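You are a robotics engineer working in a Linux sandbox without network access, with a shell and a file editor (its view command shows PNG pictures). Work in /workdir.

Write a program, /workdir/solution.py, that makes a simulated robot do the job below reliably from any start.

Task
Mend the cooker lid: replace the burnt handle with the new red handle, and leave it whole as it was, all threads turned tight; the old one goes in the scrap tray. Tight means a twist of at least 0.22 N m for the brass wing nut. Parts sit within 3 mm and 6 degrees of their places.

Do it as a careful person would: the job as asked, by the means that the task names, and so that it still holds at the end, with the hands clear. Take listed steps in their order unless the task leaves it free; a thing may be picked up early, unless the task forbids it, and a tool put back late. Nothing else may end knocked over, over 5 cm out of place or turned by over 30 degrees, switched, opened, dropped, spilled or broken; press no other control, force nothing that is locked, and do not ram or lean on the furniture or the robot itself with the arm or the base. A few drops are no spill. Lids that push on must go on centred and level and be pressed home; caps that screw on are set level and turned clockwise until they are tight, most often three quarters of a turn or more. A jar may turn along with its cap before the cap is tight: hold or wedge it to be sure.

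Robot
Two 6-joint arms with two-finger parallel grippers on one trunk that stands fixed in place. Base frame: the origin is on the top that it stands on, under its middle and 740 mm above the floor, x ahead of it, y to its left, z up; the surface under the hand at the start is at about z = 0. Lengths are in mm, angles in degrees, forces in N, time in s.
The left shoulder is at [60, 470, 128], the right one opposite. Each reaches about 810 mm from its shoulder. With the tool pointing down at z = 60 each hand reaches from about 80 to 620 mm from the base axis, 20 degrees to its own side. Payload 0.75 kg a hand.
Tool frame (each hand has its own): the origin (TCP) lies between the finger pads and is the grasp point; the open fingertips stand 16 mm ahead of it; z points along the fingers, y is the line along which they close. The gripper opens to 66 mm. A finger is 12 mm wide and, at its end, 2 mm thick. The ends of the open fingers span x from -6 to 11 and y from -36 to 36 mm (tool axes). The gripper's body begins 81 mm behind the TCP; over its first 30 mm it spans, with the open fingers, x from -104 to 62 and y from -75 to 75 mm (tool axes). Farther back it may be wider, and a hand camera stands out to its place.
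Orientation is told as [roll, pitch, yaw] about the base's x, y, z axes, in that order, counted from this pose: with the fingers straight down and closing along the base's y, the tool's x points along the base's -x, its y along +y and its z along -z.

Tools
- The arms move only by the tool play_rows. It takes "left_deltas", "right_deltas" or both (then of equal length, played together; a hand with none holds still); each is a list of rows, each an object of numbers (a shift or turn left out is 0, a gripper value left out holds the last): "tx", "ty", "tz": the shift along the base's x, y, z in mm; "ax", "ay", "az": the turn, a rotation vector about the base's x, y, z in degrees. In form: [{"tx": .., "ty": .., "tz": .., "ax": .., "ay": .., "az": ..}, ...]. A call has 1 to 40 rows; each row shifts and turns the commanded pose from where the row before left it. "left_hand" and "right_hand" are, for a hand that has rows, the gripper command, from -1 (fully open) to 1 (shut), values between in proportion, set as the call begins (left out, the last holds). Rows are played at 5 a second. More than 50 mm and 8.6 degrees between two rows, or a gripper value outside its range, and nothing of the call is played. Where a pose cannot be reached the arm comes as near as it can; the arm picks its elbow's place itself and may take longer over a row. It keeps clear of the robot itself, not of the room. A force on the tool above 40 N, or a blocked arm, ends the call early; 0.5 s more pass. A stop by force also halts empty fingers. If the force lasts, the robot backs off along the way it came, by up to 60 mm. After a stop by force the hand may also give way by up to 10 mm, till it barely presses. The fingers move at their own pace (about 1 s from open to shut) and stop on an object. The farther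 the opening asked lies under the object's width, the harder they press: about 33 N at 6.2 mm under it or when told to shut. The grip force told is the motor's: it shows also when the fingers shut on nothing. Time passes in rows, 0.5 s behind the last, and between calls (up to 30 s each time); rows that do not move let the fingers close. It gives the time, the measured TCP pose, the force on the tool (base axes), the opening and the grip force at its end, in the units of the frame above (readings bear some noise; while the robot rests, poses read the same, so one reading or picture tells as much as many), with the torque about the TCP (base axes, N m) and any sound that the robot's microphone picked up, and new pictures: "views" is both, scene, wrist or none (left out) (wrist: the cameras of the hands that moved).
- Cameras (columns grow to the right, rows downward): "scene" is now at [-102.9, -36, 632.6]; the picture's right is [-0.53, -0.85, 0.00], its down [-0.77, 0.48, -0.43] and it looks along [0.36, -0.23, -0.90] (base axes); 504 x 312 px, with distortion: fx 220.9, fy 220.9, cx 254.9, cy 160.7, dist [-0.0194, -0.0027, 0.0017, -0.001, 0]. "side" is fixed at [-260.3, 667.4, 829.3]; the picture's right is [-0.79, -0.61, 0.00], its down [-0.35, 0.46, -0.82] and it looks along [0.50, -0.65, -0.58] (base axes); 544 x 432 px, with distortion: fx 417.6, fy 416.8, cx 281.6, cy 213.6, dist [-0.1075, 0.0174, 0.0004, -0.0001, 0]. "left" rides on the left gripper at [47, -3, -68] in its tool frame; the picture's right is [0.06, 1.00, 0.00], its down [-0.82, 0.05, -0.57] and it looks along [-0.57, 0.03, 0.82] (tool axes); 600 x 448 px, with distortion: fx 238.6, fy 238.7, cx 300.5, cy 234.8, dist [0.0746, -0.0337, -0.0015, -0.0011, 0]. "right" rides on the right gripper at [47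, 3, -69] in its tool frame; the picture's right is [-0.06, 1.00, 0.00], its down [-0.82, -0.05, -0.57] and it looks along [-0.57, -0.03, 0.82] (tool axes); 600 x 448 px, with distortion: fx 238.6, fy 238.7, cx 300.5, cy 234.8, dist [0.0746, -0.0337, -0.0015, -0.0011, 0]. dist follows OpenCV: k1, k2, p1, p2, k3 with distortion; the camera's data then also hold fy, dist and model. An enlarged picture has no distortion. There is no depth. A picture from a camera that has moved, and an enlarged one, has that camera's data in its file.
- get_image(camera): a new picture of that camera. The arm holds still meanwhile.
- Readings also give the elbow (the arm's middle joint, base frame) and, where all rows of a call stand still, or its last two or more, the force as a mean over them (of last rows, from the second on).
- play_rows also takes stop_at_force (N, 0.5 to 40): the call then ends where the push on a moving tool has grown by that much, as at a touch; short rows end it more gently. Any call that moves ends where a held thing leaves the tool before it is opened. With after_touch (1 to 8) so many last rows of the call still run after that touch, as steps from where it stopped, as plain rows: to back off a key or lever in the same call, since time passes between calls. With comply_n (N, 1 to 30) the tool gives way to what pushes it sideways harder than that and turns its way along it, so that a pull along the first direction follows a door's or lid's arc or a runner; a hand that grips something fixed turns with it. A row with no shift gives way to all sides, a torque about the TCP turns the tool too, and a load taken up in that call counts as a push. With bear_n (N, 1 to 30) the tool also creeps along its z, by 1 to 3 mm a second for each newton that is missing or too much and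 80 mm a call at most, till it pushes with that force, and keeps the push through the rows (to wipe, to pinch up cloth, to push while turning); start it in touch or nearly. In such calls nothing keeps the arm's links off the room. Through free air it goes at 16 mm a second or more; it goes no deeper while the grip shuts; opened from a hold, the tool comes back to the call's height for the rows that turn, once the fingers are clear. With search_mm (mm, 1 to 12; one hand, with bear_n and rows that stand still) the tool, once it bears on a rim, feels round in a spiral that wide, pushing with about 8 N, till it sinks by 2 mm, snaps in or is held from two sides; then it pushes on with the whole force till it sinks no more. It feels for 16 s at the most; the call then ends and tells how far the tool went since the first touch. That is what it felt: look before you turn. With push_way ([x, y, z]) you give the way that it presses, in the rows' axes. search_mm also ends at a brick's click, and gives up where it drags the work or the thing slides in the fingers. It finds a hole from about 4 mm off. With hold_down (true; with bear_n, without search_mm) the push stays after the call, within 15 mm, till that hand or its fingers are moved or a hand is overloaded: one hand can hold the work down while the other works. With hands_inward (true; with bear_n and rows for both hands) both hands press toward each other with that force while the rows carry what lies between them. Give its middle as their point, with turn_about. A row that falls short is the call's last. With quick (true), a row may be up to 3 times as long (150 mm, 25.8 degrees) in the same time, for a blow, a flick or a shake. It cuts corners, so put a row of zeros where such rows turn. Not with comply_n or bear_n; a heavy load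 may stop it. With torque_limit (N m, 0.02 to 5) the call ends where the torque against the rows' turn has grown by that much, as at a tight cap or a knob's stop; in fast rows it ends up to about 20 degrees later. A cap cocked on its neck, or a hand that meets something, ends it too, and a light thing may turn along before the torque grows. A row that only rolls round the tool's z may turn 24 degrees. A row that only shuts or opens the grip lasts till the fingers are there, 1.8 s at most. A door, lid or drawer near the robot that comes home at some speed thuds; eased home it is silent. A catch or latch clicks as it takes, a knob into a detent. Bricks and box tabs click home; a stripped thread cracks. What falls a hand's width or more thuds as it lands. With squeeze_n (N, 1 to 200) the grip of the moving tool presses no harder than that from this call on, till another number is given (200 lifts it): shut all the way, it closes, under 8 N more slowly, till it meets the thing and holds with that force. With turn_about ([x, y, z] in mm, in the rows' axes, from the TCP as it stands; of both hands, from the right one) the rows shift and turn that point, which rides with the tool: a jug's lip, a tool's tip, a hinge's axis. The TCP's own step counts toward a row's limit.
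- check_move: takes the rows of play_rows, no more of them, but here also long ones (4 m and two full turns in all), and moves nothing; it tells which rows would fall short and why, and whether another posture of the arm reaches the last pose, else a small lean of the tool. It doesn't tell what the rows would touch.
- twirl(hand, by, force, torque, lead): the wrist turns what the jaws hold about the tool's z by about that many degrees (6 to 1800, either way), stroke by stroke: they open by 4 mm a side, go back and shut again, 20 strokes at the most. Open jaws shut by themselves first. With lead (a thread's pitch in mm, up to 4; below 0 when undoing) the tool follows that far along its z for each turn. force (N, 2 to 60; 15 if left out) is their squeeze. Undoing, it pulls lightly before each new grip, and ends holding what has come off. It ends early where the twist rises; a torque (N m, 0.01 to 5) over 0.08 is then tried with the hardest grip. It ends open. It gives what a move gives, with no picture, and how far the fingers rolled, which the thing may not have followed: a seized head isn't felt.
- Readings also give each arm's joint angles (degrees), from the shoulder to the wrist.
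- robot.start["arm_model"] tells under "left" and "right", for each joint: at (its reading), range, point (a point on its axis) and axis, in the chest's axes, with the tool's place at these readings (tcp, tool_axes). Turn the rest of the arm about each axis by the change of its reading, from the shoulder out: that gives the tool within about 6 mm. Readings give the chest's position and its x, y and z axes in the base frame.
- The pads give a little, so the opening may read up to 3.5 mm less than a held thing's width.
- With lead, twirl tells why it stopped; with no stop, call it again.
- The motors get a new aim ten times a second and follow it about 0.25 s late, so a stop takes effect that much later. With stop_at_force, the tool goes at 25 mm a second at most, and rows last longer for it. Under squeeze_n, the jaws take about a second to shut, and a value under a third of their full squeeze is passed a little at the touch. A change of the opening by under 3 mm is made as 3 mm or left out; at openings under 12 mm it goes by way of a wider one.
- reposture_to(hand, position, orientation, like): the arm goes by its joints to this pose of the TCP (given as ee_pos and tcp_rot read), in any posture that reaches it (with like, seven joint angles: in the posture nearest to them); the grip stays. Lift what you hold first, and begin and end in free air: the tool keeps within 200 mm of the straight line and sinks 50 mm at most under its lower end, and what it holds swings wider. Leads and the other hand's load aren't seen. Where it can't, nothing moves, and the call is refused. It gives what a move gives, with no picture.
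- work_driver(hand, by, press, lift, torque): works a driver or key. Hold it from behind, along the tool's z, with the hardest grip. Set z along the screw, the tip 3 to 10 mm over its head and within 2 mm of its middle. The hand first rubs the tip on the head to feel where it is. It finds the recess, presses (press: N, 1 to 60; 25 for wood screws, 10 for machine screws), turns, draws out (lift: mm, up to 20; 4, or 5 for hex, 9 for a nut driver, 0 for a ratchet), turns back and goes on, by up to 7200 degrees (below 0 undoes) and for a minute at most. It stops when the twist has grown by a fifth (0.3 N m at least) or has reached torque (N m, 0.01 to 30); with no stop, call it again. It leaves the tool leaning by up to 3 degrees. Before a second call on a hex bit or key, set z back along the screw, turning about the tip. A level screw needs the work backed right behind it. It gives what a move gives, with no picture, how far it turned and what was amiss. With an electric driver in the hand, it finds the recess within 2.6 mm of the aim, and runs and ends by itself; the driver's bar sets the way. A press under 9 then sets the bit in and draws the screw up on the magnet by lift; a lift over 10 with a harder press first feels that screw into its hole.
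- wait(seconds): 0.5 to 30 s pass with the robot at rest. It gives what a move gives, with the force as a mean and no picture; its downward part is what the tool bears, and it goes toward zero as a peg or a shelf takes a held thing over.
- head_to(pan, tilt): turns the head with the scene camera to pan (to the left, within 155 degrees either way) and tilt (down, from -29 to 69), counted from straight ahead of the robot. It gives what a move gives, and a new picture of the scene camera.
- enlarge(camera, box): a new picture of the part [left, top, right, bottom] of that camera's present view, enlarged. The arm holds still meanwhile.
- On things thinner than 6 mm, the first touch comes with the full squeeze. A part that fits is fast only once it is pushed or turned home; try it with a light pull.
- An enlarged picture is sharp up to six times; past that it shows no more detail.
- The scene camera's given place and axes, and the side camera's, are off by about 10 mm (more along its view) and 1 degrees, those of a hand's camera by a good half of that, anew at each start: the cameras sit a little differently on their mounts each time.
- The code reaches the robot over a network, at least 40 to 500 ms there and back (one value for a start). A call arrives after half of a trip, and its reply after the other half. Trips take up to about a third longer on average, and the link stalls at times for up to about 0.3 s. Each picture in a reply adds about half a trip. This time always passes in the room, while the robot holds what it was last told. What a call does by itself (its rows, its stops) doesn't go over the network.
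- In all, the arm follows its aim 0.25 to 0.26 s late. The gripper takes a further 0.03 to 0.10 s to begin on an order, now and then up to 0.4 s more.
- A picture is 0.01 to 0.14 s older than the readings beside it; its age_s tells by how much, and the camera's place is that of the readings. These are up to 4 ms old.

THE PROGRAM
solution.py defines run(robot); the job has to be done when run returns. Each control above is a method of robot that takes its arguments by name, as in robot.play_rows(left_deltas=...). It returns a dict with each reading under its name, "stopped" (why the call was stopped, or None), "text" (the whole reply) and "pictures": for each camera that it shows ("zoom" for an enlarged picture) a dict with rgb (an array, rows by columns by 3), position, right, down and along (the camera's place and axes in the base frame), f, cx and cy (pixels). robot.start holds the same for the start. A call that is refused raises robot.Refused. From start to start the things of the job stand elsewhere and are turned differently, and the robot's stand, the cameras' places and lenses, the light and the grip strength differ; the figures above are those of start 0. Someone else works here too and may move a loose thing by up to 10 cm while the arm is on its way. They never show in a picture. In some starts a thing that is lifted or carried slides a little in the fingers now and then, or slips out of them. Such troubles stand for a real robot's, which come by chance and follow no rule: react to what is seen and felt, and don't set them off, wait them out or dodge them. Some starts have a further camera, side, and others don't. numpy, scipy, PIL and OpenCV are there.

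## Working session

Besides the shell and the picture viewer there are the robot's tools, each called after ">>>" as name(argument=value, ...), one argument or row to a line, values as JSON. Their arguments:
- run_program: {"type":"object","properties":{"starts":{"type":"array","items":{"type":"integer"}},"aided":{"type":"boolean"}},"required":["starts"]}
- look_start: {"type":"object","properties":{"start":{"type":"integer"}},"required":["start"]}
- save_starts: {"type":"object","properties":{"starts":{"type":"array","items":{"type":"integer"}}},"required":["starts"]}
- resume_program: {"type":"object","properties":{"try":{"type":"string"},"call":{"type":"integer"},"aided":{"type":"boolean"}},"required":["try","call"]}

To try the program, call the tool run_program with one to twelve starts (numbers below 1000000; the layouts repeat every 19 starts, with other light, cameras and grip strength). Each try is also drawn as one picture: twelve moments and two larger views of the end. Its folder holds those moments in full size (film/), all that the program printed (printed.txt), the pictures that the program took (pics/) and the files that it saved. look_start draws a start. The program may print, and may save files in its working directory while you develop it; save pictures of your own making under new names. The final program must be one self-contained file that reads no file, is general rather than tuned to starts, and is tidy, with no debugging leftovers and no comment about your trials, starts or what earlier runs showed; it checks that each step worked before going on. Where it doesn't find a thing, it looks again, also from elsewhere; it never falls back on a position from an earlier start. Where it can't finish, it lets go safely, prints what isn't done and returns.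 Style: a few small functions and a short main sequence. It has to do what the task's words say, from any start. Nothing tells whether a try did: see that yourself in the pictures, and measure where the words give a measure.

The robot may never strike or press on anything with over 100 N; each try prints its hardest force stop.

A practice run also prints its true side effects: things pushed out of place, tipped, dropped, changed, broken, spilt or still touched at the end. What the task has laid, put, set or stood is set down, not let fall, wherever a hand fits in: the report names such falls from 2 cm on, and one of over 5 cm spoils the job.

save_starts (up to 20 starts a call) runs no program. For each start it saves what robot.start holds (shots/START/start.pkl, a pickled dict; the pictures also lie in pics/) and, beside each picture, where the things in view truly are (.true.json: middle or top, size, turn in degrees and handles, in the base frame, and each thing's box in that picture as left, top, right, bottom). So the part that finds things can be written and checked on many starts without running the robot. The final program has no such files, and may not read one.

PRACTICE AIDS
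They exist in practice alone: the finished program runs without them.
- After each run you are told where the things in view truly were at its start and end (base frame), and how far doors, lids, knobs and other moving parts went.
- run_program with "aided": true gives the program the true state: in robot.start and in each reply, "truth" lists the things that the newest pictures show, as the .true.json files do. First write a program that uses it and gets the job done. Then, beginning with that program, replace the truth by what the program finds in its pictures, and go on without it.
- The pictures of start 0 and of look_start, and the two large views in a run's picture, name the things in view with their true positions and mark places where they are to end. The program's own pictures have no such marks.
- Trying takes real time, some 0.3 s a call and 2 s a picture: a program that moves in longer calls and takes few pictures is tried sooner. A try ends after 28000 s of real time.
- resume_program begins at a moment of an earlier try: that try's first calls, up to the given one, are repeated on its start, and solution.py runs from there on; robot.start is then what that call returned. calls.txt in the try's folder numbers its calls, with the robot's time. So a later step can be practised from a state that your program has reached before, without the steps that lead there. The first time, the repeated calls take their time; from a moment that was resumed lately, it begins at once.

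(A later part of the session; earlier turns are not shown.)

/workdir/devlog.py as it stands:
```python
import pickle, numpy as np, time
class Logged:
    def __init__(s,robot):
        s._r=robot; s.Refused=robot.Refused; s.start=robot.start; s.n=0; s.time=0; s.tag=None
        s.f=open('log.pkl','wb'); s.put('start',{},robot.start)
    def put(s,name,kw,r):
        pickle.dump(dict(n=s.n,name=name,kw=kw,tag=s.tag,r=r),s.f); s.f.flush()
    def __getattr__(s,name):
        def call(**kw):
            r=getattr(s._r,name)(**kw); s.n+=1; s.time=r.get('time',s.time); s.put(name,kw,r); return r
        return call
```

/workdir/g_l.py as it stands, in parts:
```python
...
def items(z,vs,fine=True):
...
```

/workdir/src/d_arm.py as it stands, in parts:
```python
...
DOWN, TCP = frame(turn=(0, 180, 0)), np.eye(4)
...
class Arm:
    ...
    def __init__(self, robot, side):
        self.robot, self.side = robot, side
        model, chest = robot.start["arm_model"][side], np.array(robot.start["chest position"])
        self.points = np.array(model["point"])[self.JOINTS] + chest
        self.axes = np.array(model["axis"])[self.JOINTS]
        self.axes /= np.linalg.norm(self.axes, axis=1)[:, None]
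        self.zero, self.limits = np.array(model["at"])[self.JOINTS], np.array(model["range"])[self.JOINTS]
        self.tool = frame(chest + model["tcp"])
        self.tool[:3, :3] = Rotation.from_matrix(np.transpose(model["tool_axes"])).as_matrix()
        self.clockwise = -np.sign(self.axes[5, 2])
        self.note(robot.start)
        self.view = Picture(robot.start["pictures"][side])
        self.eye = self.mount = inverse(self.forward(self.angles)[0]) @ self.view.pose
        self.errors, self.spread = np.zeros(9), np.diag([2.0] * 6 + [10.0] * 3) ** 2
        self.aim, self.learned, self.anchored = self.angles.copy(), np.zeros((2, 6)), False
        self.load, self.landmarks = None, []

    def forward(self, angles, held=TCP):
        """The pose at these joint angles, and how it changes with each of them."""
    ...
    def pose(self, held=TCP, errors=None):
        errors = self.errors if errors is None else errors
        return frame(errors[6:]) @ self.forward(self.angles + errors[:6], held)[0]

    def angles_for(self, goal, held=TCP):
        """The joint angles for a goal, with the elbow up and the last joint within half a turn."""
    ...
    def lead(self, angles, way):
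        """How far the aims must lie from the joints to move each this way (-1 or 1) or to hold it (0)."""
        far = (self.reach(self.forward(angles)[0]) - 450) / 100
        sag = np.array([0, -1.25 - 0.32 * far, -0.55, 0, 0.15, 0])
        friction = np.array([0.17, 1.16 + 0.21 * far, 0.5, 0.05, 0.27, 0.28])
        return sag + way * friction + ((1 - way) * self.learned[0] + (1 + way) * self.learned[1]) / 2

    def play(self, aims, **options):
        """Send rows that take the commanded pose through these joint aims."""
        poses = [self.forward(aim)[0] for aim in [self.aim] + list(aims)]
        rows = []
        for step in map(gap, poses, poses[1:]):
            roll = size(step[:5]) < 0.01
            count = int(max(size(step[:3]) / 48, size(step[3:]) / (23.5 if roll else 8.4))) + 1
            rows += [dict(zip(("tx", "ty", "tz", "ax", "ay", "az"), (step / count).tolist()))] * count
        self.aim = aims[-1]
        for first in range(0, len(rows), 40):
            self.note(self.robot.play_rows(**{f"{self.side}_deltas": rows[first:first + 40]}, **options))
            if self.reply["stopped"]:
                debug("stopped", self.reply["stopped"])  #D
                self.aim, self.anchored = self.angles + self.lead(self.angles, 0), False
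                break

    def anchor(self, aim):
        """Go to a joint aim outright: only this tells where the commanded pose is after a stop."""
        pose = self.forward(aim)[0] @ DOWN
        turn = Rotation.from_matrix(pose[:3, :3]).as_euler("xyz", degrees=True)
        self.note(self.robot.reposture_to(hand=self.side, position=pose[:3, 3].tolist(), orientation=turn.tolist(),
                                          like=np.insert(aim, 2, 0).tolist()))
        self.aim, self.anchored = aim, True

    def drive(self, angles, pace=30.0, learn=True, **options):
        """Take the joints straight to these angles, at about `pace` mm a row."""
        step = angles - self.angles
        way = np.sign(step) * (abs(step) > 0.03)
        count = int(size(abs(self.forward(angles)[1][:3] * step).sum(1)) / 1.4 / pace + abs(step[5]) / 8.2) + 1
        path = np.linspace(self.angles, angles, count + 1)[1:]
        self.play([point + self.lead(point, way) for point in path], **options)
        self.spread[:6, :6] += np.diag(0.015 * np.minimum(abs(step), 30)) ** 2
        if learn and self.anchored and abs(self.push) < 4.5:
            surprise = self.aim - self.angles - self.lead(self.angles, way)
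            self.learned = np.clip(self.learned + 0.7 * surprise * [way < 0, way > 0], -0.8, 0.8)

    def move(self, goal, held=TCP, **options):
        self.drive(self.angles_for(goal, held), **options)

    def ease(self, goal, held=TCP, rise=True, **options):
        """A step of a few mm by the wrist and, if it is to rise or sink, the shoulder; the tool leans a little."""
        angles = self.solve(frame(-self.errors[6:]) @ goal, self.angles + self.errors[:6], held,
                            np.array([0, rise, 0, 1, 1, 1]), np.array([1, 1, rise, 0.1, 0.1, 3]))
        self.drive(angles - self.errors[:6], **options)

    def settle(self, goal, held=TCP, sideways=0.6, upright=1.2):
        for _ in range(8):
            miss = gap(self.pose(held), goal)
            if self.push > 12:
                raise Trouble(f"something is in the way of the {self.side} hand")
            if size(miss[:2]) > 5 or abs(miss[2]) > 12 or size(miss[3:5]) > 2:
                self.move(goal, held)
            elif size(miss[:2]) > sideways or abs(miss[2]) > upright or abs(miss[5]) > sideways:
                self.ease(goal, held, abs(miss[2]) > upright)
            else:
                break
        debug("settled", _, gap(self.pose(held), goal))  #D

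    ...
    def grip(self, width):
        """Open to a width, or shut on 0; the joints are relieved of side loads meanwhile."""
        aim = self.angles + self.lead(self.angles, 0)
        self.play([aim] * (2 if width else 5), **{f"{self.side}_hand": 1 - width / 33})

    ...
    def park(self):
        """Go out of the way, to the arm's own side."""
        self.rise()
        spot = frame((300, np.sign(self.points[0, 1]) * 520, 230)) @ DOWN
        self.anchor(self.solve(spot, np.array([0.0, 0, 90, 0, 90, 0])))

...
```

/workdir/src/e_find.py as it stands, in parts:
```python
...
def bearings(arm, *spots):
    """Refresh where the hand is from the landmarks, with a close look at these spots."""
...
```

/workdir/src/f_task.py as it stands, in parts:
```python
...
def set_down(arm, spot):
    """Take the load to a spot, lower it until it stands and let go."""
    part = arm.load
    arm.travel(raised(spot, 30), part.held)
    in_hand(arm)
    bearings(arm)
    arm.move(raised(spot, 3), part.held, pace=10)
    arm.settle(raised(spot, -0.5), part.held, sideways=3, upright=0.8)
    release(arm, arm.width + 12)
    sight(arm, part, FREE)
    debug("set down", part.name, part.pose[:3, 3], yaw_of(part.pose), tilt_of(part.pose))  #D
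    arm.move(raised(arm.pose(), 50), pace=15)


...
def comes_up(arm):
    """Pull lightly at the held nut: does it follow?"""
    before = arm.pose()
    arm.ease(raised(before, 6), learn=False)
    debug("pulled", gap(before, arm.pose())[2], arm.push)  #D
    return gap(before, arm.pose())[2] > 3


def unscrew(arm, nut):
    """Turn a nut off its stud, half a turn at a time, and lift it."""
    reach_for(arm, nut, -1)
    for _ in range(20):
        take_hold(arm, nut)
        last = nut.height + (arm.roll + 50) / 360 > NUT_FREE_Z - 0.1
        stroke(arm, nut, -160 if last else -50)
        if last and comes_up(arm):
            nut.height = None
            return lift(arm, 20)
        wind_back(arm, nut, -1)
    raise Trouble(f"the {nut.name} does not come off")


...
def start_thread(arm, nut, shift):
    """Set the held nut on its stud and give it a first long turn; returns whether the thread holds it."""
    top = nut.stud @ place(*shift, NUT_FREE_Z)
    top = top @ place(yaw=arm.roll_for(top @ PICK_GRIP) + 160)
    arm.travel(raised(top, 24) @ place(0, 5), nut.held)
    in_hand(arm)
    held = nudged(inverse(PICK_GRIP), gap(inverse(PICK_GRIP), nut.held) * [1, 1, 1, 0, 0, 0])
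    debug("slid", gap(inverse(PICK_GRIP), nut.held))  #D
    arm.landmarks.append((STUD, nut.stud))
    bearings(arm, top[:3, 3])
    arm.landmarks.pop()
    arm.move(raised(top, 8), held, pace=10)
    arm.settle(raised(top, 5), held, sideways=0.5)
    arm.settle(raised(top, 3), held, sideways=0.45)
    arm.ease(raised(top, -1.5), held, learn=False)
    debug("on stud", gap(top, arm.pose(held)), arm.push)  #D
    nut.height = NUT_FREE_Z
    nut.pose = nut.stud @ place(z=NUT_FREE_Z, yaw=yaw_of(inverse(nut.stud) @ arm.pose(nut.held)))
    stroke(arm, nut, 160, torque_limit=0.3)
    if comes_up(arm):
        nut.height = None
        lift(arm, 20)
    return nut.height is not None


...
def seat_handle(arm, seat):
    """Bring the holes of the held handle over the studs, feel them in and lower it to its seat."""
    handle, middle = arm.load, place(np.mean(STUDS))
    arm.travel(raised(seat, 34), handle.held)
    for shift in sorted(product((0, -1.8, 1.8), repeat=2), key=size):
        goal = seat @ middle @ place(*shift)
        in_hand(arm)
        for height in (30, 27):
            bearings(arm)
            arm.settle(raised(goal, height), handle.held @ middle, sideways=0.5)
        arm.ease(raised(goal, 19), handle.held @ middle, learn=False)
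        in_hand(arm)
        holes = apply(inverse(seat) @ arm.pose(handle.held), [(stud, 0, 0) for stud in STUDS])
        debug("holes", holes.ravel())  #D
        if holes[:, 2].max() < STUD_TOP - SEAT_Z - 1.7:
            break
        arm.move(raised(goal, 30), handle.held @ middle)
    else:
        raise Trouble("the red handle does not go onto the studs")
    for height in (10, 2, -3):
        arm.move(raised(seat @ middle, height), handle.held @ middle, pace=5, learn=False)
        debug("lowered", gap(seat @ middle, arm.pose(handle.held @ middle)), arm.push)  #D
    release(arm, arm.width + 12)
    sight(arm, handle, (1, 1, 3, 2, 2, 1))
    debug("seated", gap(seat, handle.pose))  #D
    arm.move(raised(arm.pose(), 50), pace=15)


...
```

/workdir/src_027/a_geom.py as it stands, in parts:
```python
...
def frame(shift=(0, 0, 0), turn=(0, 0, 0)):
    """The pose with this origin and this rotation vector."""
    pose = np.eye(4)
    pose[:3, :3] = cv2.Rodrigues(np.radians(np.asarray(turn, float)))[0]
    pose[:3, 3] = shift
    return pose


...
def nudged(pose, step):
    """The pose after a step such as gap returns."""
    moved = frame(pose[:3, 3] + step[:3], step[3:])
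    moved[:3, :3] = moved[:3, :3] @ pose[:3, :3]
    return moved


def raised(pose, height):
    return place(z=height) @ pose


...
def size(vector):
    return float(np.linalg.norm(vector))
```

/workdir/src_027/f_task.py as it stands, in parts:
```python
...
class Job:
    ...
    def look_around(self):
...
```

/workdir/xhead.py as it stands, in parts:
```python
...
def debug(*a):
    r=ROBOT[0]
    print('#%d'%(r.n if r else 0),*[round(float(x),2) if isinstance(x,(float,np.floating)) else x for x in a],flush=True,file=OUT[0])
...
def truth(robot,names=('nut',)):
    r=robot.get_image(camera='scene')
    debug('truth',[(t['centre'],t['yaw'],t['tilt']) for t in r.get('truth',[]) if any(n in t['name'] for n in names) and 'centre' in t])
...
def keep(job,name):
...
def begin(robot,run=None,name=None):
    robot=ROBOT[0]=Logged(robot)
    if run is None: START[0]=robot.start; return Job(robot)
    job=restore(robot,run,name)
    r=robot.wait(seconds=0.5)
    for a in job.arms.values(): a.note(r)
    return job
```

View /workdir/pics/fr.png

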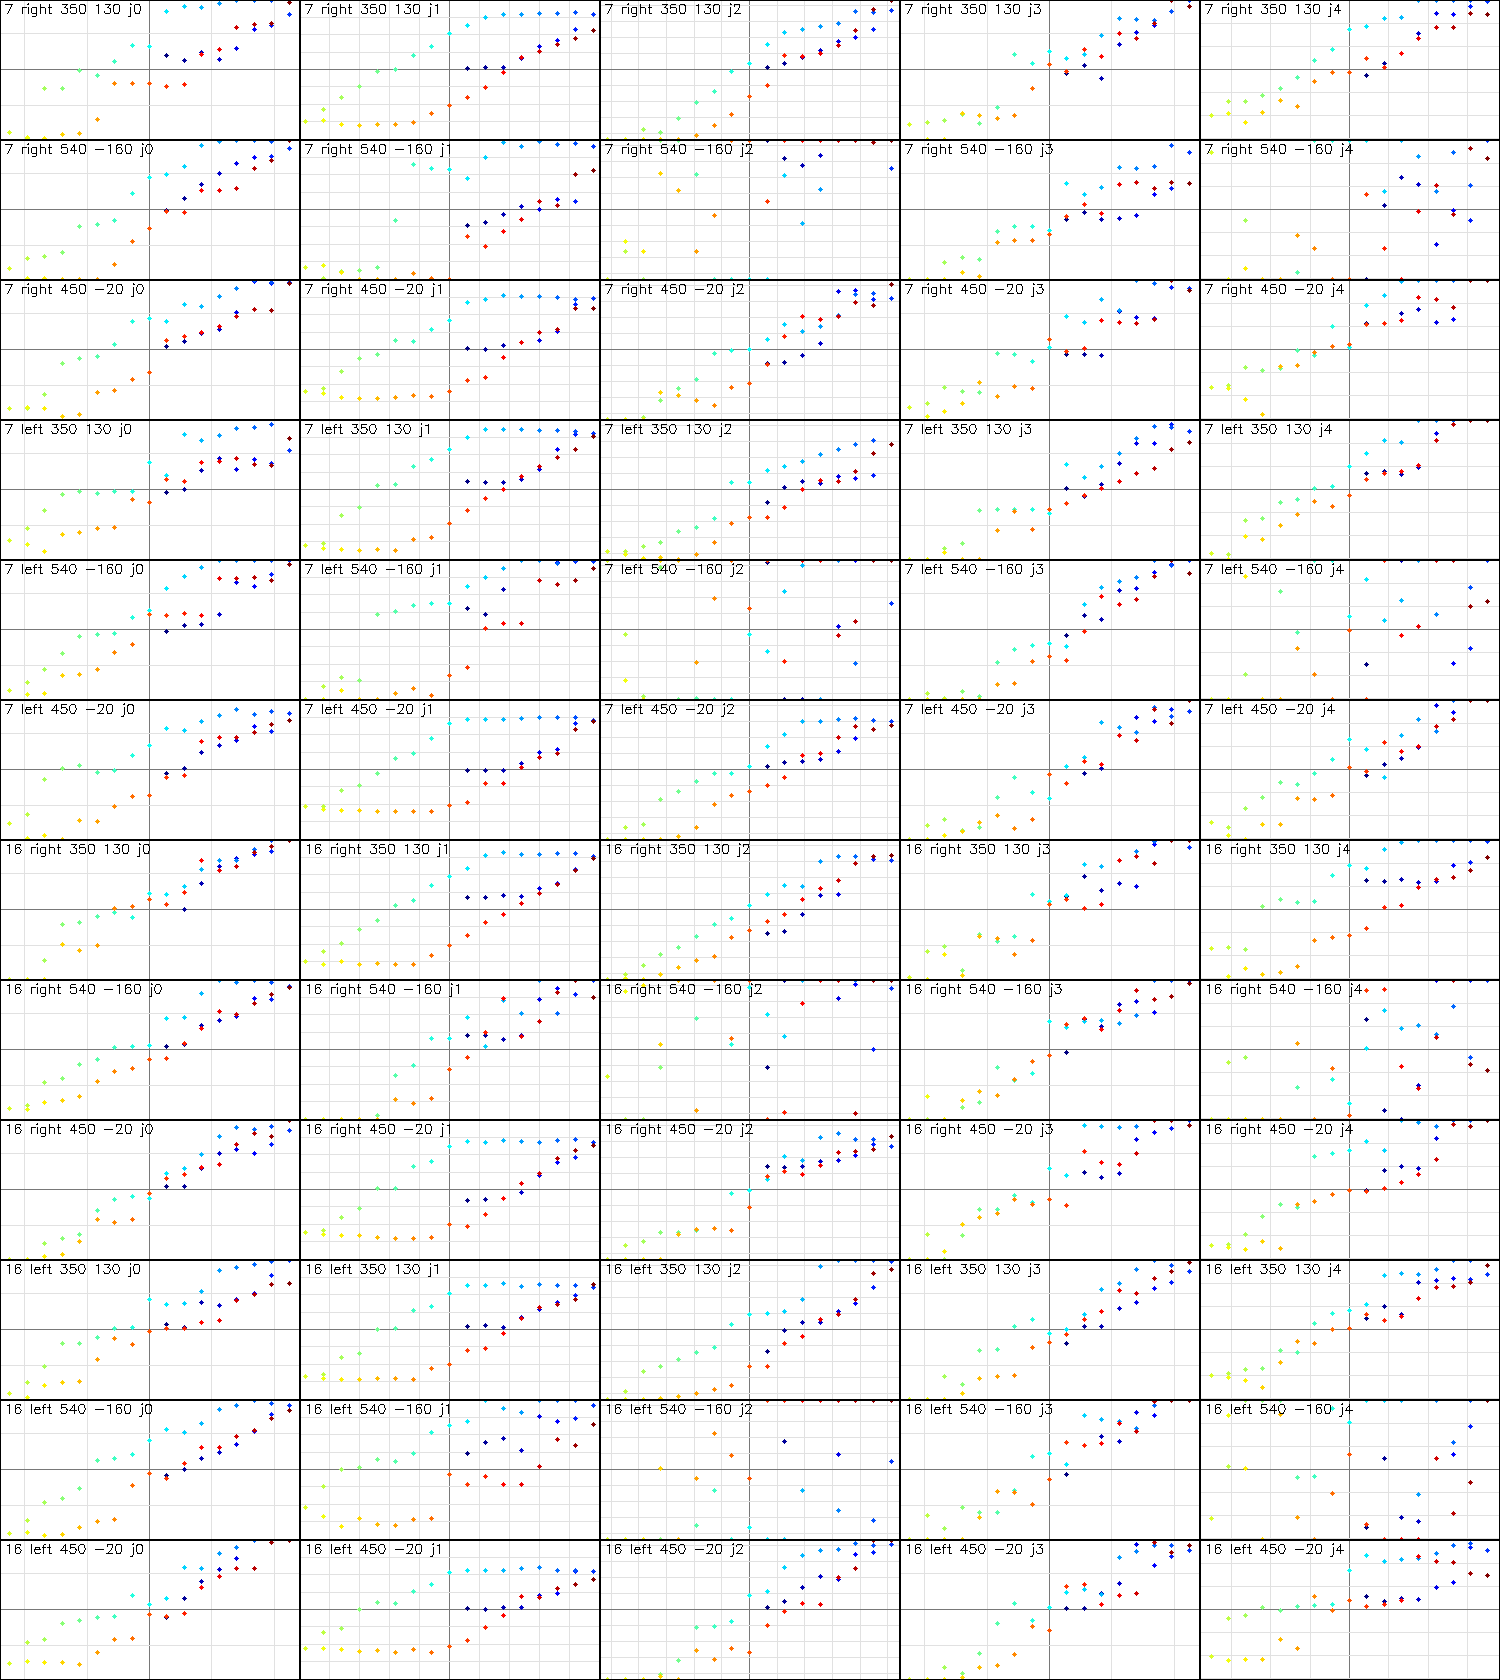

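```bash
cd /workdir; python3 - <<'EOF'
p='src/d_arm.py'; s=open(p).read()
s=s.replace("self.aim, self.learned, self.anchored = self.angles.copy(), np.zeros((2, 6)), False","self.aim, self.way, self.anchored = self.angles.copy(), 0, False")
s=s.replace('''        sag = np.array([0, -1.25 - 0.32 * far, -0.55, 0, 0.15, 0])
        friction = np.array([0.17, 1.16 + 0.21 * far, 0.5, 0.05, 0.27, 0.28])
        return sag + way * friction + ((1 - way) * self.learned[0] + (1 + way) * self.learned[1]) / 2
''','''        sag = np.array([0, -1.25 - 0.32 * far, -0.55, 0, 0.15, 0])
        return sag + way * np.array([0.13, 1.08 + 0.2 * far, 0.3, 0.04, 0.12, 0.2])
''')
s=s.replace("self.aim, self.anchored = self.angles + self.lead(self.angles, 0), False","self.aim, self.way, self.anchored = self.angles + self.lead(self.angles, 0), 0, False")
s=s.replace("        self.aim, self.anchored = aim, True","        self.aim, self.way, self.anchored = aim, 0, True")
a=s.index("    def drive("); b=s.index("    def move(")
s=s[:a]+'''    def drive(self, angles, pace=30.0, rest=1, **options):
        """Take the joints straight to these angles, at about `pace` mm a row, making up for the last shortfall."""
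        step = angles - self.angles
        shortfall = np.clip(self.aim - self.angles - self.lead(self.angles, self.way), -0.4, 0.4)
        self.way = np.sign(step) * (abs(step) > 0.03)
        count = int(size(abs(self.forward(angles)[1][:3] * step).sum(1)) / 1.4 / pace + abs(step[5]) / 8.2) + 1
        path = list(np.linspace(self.angles, angles, count + 1)[1:]) + [angles] * rest
        self.play([point + self.lead(point, self.way) + shortfall for point in path], **options)
        self.spread[:6, :6] += np.diag(0.015 * np.minimum(abs(step), 30)) ** 2

'''+s[b:]
s=s.replace('''        self.drive(angles - self.errors[:6], **options)
''','''        self.drive(angles - self.errors[:6], **options)

    def sink(self, depth):
        """Go down a few mm, or up, by the shoulder alone."""
        self.drive(self.angles - np.eye(6)[1] * depth / self.forward(self.angles)[1][2, 1], pace=2)
''')
s=s.replace('''        """Open to a width, or shut on 0; the joints are relieved of side loads meanwhile."""
        aim = self.angles + self.lead(self.angles, 0)
        self.play([aim] * (2 if width else 5), **{f"{self.side}_hand": 1 - width / 33})''','''        """Open to a width, or shut on 0; the joints are relieved meanwhile."""
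        self.drive(self.angles, rest=1 if width else 4, **{f"{self.side}_hand": 1 - width / 33})''')
open(p,'w').write(s)
EOF
cat > solution.py <<'EOF'
exec(open('/workdir/xhead.py').read())
def run(robot):
    job=begin(robot); robot=job.robot
    rng=np.random.default_rng(1)
    for side,arm in job.arms.items():
        s=np.sign(arm.points[0,1]); arm.park()
        for reach,roll in((350,130),(540,-160),(450,-20)):
            goal=frame((60+reach*0.94,s*(470+reach*0.34),95))@DOWN
            a=arm.angles_for(goal); a[5]=roll*arm.clockwise; goal=arm.forward(a)[0]
            debug('==',side,reach,roll)
            for k in range(4):
                g=nudged(goal,np.r_[rng.normal(size=3)*2,0,0,0])
                arm.move(raised(g,20)); arm.move(raised(g,2),pace=10); m0=gap(arm.pose(),raised(g,2))[:3]
                n=robot.n; arm.settle(g,sideways=0.4,upright=1.0); n=robot.n-n; p=arm.pose(); m=gap(p,g)[:3]
                J=arm.forward(arm.angles)[1][:3,1]
                arm.grip(40); r=gap(p,arm.pose())[:3]; p=arm.pose()
                arm.sink(6); d=gap(p,arm.pose())[:3]; f1=arm.push; p=arm.pose()
                arm.sink(-6); u=gap(p,arm.pose())[:3]
                debug('T first',m0,'n',n,'miss',m,'relax',r,'sink',d-J*d[2]/J[2]*[1,1,0],f1,'up',u[2],arm.push)
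        arm.park()
EOF
```

```text
(no output)
```

>>> run_program(
  starts=[7,16],
  aided=true,
)

```text
start 7: the program ran to its end; ended at 400 s after 237 calls; force stops 0; side effects: none; picture: runs/030_start7/film.png
truly, at the start (base frame, mm): red handle middle [148.0, -13.0, 8.0], turned 55.0 degrees; brass wing nut middle [350.0, 175.0, 76.0], turned -90.0 degrees; brass wing nut middle [350.0, 115.0, 76.0], turned -90.0 degrees; burnt handle middle [350.0, 98.0, 58.0], turned -90.0 degrees; scrap top [479.0, -93.0, 4.0], turned -99.0 degrees; scrap tray middle [479.0, -93.0, 15.0], turned -99.0 degrees; leaflet middle [621.0, 276.0, 133.0], turned -100.0 degrees
truly, at the end (base frame, mm): red handle middle [148.0, -13.0, 8.0], turned 55.0 degrees; brass wing nut middle [350.0, 175.0, 76.0], turned -90.0 degrees; brass wing nut middle [350.0, 115.0, 76.0], turned -90.0 degrees; burnt handle middle [350.0, 98.0, 58.0], turned -90.0 degrees; scrap top [479.0, -93.0, 4.0], turned -99.0 degrees; leaflet middle [621.0, 276.0, 133.0], turned -100.0 degrees

start 16: the program ran to its end; ended at 299 s after 227 calls; force stops 0; side effects: none; picture: runs/030_start16/film.png
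truly, at the start (base frame, mm): red handle middle [143.0, -164.0, 8.0], turned 110.0 degrees; brass wing nut middle [350.0, 25.0, 76.0], turned -90.0 degrees; brass wing nut middle [350.0, -35.0, 76.0], turned -90.0 degrees; burnt handle middle [350.0, -52.0, 58.0], turned -90.0 degrees; scrap top [293.0, -283.0, 4.0], turned -84.0 degrees; scrap tray middle [293.0, -283.0, 15.0], turned -84.0 degrees; leaflet middle [624.0, 30.0, 133.0], turned -96.0 degrees
truly, at the end (base frame, mm): red handle middle [143.0, -164.0, 8.0], turned 110.0 degrees; brass wing nut middle [350.0, 25.0, 76.0], turned -90.0 degrees; brass wing nut middle [350.0, -35.0, 76.0], turned -90.0 degrees; burnt handle middle [350.0, -52.0, 58.0], turned -90.0 degrees; scrap top [293.0, -283.0, 4.0], turned -84.0 degrees; scrap tray middle [293.0, -283.0, 15.0], turned -84.0 degrees
```

```bash
cd /workdir; grep -hE "==|T first" runs/030_start*/dbg.txt | cut -d' ' -f2-
```

```text
== right 350 130
T first [-0.31  0.16 -1.64] n 1 miss [-0.31  0.16 -0.34] relax [0.1 0.3 0.1] sink [ 0.24  0.01 -6.3 ] 1.3 up 5.1 -1.6
T first [ 0.1   0.13 -1.41] n 3 miss [-0.3   0.13 -0.31] relax [0. 0. 0.] sink [-0.03  0.13 -5.5 ] 0.9 up 6.7 -0.4
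T first [-1.37  0.08  0.03] n 2 miss [ 0.33 -0.22  0.53] relax [ 0.1  0.  -0. ] sink [ 0.    0.02 -5.7 ] 0.0 up 6.0 -1.5
T first [-0.91  0.67 -0.61] n 7 miss [ 0.29 -0.13 -0.41] relax [-0.3  0.5  0.1] sink [-0.02  0.09 -6.9 ] -0.2 up 5.2 -1.7
== right 540 -160
T first [-0.01 -1.23 -0.16] n 8 miss [-0.41 -0.53 -1.16] relax [-0.1  0.1 -0. ] sink [ 0.31  0.75 -7.2 ] -0.3 up 9.1 0.5
T first [ 0.36 -1.53 -0.48] n 1 miss [-0.34 -0.13  0.42] relax [-0.3 -0.8  2. ] sink [ 0.07  0.33 -8.  ] 0.3 up 7.0 -0.8
T first [ 1.8  -1.12  2.02] n 8 miss [-1.    0.68  1.02] relax [-0.1  0.9 -0.2] sink [-0.2   0.15 -6.8 ] -1.2 up 8.6 -1.6
T first [ 0.62 -1.42  0.51] n 6 miss [-0.08  0.08  0.01] relax [-0.3 -0.   2. ] sink [ 0.19 -0.17 -9.1 ] 0.5 up 6.9 -1.2
== right 450 -20
T first [ 0.28 -0.18 -1.65] n 1 miss [-0.22  0.22  0.95] relax [ 0.  -0.4  0.1] sink [ 0.24  0.17 -4.8 ] 1.1 up 2.9 -1.4
T first [ 0.86  0.83 -0.87] n 4 miss [-0.34  0.13 -0.77] relax [-0.1 -0.3  0.1] sink [-0.26  0.18 -5.1 ] 0.2 up 6.1 -1.3
T first [-0.56  0.38  0.04] n 1 miss [0.14 0.18 0.54] relax [-0.2  0.9 -0.1] sink [ 0.47  0.07 -5.2 ] 0.9 up 4.6 -2.0
T first [ 0.59 -0.61 -1.17] n 5 miss [-0.31 -0.21 -0.47] relax [-0.3  0.1  0.2] sink [ 0.38 -0.03 -5.8 ] 1.2 up 6.0 -1.2
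== left 350 130
T first [-1.44 -0.85 -0.07] n 6 miss [-0.14 -0.15 -0.27] relax [1.1 0.5 0.2] sink [-0.17  0.25 -4.9 ] 0.5 up 3.5 -2.6
T first [ 0.21 -0.   -1.77] n 4 miss [ 0.21  0.1  -0.67] relax [0.2 0.  0.1] sink [ 0.47  0.33 -4.1 ] 1.1 up 3.7 -1.3
T first [-0.75  0.06 -2.  ] n 2 miss [ 0.25 -0.14  0.  ] relax [-0.2 -0.1 -0.2] sink [ 0.11 -0.42 -5.7 ] 0.9 up 4.6 -0.7
T first [-1.22 -0.38 -1.91] n 2 miss [-0.22  0.12 -0.01] relax [-0.6 -0.3 -0.1] sink [-0.18  0.72 -6.8 ] 0.2 up 6.0 -2.3
== left 540 -160
T first [-1.46  0.74  0.14] n 8 miss [-0.66  0.14 -0.86] relax [-0.5 -0.  -0. ] sink [-0.66  0.06 -8.  ] -0.6 up 9.7 0.8
T first [ 1.32 -0.58 -0.6 ] n 3 miss [ 0.12 -0.18  0.5 ] relax [-0.1  0.1  0.2] sink [ 0.81 -0.65 -6.8 ] -0.2 up 8.1 0.5
T first [ 0.41 -0.39  0.83] n 8 miss [-0.79  0.41  0.73] relax [-0.2  0.1 -0.1] sink [-0.71 -0.1  -5.2 ] 1.3 up 1.7 -2.4
T first [ 0.11  1.16 -0.43] n 7 miss [ 0.01 -0.04 -0.73] relax [-0.  -0.   0.1] sink [ 0.24 -0.55 -2.4 ] 2.2 up 2.8 -2.4
== left 450 -20
T first [-0.91  0.56 -1.36] n 2 miss [-0.01 -0.04 -0.56] relax [ 0.  -0.1  0. ] sink [-0.4   0.05 -5.6 ] -0.3 up 3.3 -2.2
T first [ 0.77  0.41 -1.53] n 3 miss [-0.03 -0.39  0.57] relax [ 0.1 -0.   0.1] sink [ 1.14 -0.14 -6.1 ] 1.2 up 6.0 -0.1
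T first [-0.75 -0.17 -0.9 ] n 4 miss [-0.35 -0.07 -0.8 ] relax [-0.1 -0.1 -0.1] sink [-0.78  0.09 -7.  ] 0.0 up 4.8 -1.4
T first [-0.31  0.06 -1.3 ] n 1 miss [0.09 0.36 0.9 ] relax [0.2 0.3 0.6] sink [-0.6  -0.09 -4.2 ] 1.2 up 4.4 -0.5
== right 350 130
T first [ 0.6  -0.47  0.76] n 2 miss [-0.1   0.33  0.76] relax [ 0.2 -0.1  0.1] sink [ 0.84 -0.03 -7.2 ] 0.4 up 5.5 -0.9
T first [-0.2   0.2  -0.41] n 1 miss [ 0.1  -0.    0.79] relax [ 0.3  1.  -0.1] sink [ 0.12 -0.45 -4.7 ] 0.3 up 8.0 -0.8
T first [ 0.13  0.95 -1.07] n 4 miss [ 0.03  0.05 -0.27] relax [-0.7  0.4  0.2] sink [-0.12 -0.17 -5.5 ] 0.4 up 3.9 -2.2
T first [ 0.1  -0.35 -1.21] n 1 miss [ 0.3  -0.25  0.69] relax [ 0.1 -0.3 -0. ] sink [ 0.4  -0.25 -4.6 ] 0.6 up 5.5 -0.2
== right 540 -160
T first [-1.17 -1.74 -0.96] n 8 miss [ 1.33 -1.24  1.64] relax [-1.6  0.6 -1.9] sink [-1.16  0.11 -8.7 ] -0.7 up 3.8 -1.6
T first [-1.4   0.77 -1.48] n 4 miss [ 0.3  -0.13  0.72] relax [-0.   0.   0.2] sink [ 0.7  -0.31 -5.1 ] 1.0 up 7.0 0.4
T first [0.44 0.37 3.22] n 8 miss [-0.36 -0.13 -2.08] relax [-0.7  0.1  0.5] sink [-0.28 -0.85 -7.8 ] 0.1 up 5.6 -1.2
T first [ 0.85 -0.22  1.61] n 8 miss [-0.25  0.28 -1.29] relax [ 0. -0.  0.] sink [-0.72  0.96 -7.4 ] 1.5 up 6.9 0.7
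== right 450 -20
T first [-0.22 -0.08 -1.45] n 2 miss [ 0.08  0.02 -0.35] relax [-0.1 -0.   0. ] sink [-0.5  -0.45 -5.7 ] 0.4 up 4.1 -1.2
T first [ 0.16 -1.67 -1.07] n 8 miss [-0.04  0.13  0.03] relax [ 0.2 -0.3  0.2] sink [ 0.22 -0.92 -4.7 ] 1.1 up 5.8 -0.3
T first [-0.96  0.18 -0.66] n 7 miss [-0.06  0.38  0.64] relax [0.1 0.4 0.1] sink [ 0.17  0.07 -5.2 ] 0.8 up 6.1 -2.0
T first [ 0.39 -1.01 -0.17] n 1 miss [-0.11 -0.01 -0.77] relax [-0.  -0.2 -0.2] sink [ 0.71  0.29 -4.9 ] 1.1 up 2.5 -2.3
== left 350 130
T first [-1.18 -1.39 -1.76] n 2 miss [ 0.22  0.01 -0.66] relax [ 0.1 -0.2 -0. ] sink [ 0.02  0.62 -7.1 ] -0.3 up 7.0 -0.5
T first [-1.03  0.25 -0.27] n 8 miss [ 0.27 -0.35 -0.17] relax [ 0.1 -0.   0.2] sink [ 0.   -0.39 -6.5 ] -0.1 up 6.1 -2.1
T first [-0.6  -0.08 -1.6 ] n 1 miss [-0.1  -0.18 -0.2 ] relax [0.6 0.1 0.1] sink [-0.4  -0.69 -6.7 ] 0.5 up 6.5 -1.6
T first [-2.26 -1.82 -2.11] n 2 miss [ 0.14  0.28 -0.11] relax [-0.1  0.   0.1] sink [ 0.08 -0.56 -4.2 ] 0.8 up 5.2 -1.5
== left 540 -160
T first [-0.13  1.8  -5.06] n 8 miss [ 0.57 -0.1  -1.06] relax [-0.4 -0.4  0.1] sink [ 0.25 -0.24 -8.3 ] 1.1 up 7.1 -1.7
T first [ 1.35 -2.32  1.4 ] n 3 miss [-0.25 -0.02 -0.5 ] relax [-0.7 -0.1  0.1] sink [-0.01  0.25 -6.7 ] 1.2 up 7.3 -0.1
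T first [ 0.14 -0.23 -3.07] n 3 miss [ 0.14 -0.03  0.63] relax [ 0.3 -0.3 -0.4] sink [ 1.05 -0.51 -4.5 ] 1.5 up 5.4 -0.9
T first [ 3.04 -1.48  6.17] n 4 miss [-0.06 -0.18  0.27] relax [0. 0. 0.] sink [ 0.67  0.03 -6.2 ] -0.4 up 8.8 1.1
== left 450 -20
T first [0.79 1.02 0.94] n 5 miss [ 0.19 -0.18 -0.26] relax [0.1 0.  0.1] sink [ 0.54  0.36 -6.  ] 1.8 up 3.9 -1.6
T first [-1.33 -0.53 -1.83] n 8 miss [ 0.27  0.07 -0.63] relax [0.4 0.1 0.1] sink [ 0.99  1.14 -5.6 ] 1.6 up 3.0 -1.0
T first [-0.85 -0.21 -0.8 ] n 1 miss [-0.25 -0.11  0.4 ] relax [-0.5 -0.3 -0.2] sink [ 0.02  0.12 -4.2 ] 1.1 up 4.7 -1.7
T first [-1.91 -0.88 -1.2 ] n 8 miss [-1.01 -0.48 -0.2 ] relax [-0.1 -0.  -0.1] sink [-0.54 -0.2  -3.8 ] 0.9 up 4.7 -0.7
```

```bash
cd /workdir; python3 - <<'EOF'
p='src/d_arm.py'; s=open(p).read()
s=s.replace('''    def sink(self, depth):
        """Go down a few mm, or up, by the shoulder alone."""
        self.drive(self.angles - np.eye(6)[1] * depth / self.forward(self.angles)[1][2, 1], pace=2)
''','''    def arc(self, depth):
        """The joint step that takes the hand down a few mm, or up, by the shoulder alone."""
        return np.eye(6)[1] * -depth / self.forward(self.angles)[1][2, 1]

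    def above(self, goal, height):
        """The pose from which the shoulder alone lowers the hand onto a goal."""
        return nudged(goal, self.forward(self.angles)[1] @ self.arc(-height) * [1, 1, 1, 0, 0, 0])

    def sink(self, depth):
        """Go down along the shoulder's arc; returns how far the hand went."""
        before = self.pose()[2, 3]
        self.drive(self.angles + self.arc(depth), pace=2)
        return before - self.pose()[2, 3]

    def touch_down(self, most):
        """Sink until something bears the hand, or by this much."""
        for _ in range(int(most)):
            went = self.sink(2)
            most -= went
            debug("sank", went, self.push)  #D
            if most < 1 or (went < 1.2 and self.push > 4):
                break
''')
s=s.replace('''    def ease(self, goal, held=TCP, rise=True, **options):''','''    def ease(self, goal, held, rise):''').replace("self.drive(angles - self.errors[:6], **options)","self.drive(angles - self.errors[:6], rest=0)")
s=s.replace('''        self.drive(angles - self.errors[:6], rest=0)''','''        self.drive(angles - self.errors[:6])''')
s=s.replace("abs(miss[5]) > sideways:","abs(miss[5]) > max(sideways, 0.7):")
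open(p,'w').write(s)

p='src/f_task.py'; s=open(p).read()
s=s.replace('''    arm.move(raised(spot, 3), part.held, pace=10)
    arm.settle(raised(spot, -0.5), part.held, sideways=3, upright=0.8)
''','''    arm.move(raised(spot, 8), part.held, pace=10)
    arm.touch_down(22)
''')
a=s.index("    before = arm.pose()\n    arm.ease(raised(before, 6)"); b=s.index("def unscrew")
s=s[:a]+'''    risen = 0.0
    for _ in range(3):
        risen -= arm.sink(-4)
        debug("pulled", risen, arm.push)  #D
        if risen > 3:
            break
    return risen > 3


'''+s[b:]
s=s.replace('''    arm.move(raised(top, 8), held, pace=10)
    arm.settle(raised(top, 5), held, sideways=0.5)
    arm.settle(raised(top, 3), held, sideways=0.45)
    arm.ease(raised(top, -1.5), held, learn=False)
''','''    arm.move(raised(top, 7), held, pace=10)
    arm.settle(arm.above(top, 5), held, sideways=0.45)
    arm.touch_down(12)
''')
s=s.replace('''        for height in (30, 27):
            bearings(arm)
            arm.settle(raised(goal, height), handle.held @ middle, sideways=0.5)
        arm.ease(raised(goal, 19), handle.held @ middle, learn=False)
''','''        for height in (9, 6):
            bearings(arm)
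            arm.settle(arm.above(raised(goal, 22), height), handle.held @ middle, sideways=0.5)
        arm.touch_down(gap(goal, arm.pose(handle.held @ middle))[2] - 19)
''')
s=s.replace('''    for height in (10, 2, -3):
        arm.move(raised(seat @ middle, height), handle.held @ middle, pace=5, learn=False)
        debug("lowered", gap(seat @ middle, arm.pose(handle.held @ middle)), arm.push)  #D
''','''    for height in (12, 5):
        arm.move(raised(seat @ middle, height), handle.held @ middle, pace=5)
        debug("lowered", gap(seat @ middle, arm.pose(handle.held @ middle)), arm.push)  #D
    arm.touch_down(10)
''')
open(p,'w').write(s)
EOF
grep -n learn src/*.py
cat > solution.py <<'EOF'
exec(open('/workdir/xhead.py').read())
def run(robot):
    job=begin(robot); robot=job.robot
    try:
        job.look_around()
        for k,(step,args) in enumerate([(job.take_off,(0,)),(job.take_off,(1,)),(job.scrap,()),(job.fetch,()),(job.put_on,(0,)),(job.put_on,(1,))]):
            step(*args); truth(robot,('nut','handle')); keep(job,str(k))
        job.active.park()
    except Trouble as t:
        debug('TROUBLE',t); print('trouble',t,'call',robot.n); truth(robot,('nut','handle'))
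EOF
nproc
```

```text
src/d_arm.py:13:    """One arm. It makes up for its joints' friction and learns from its camera where its hand truly is.
2
```

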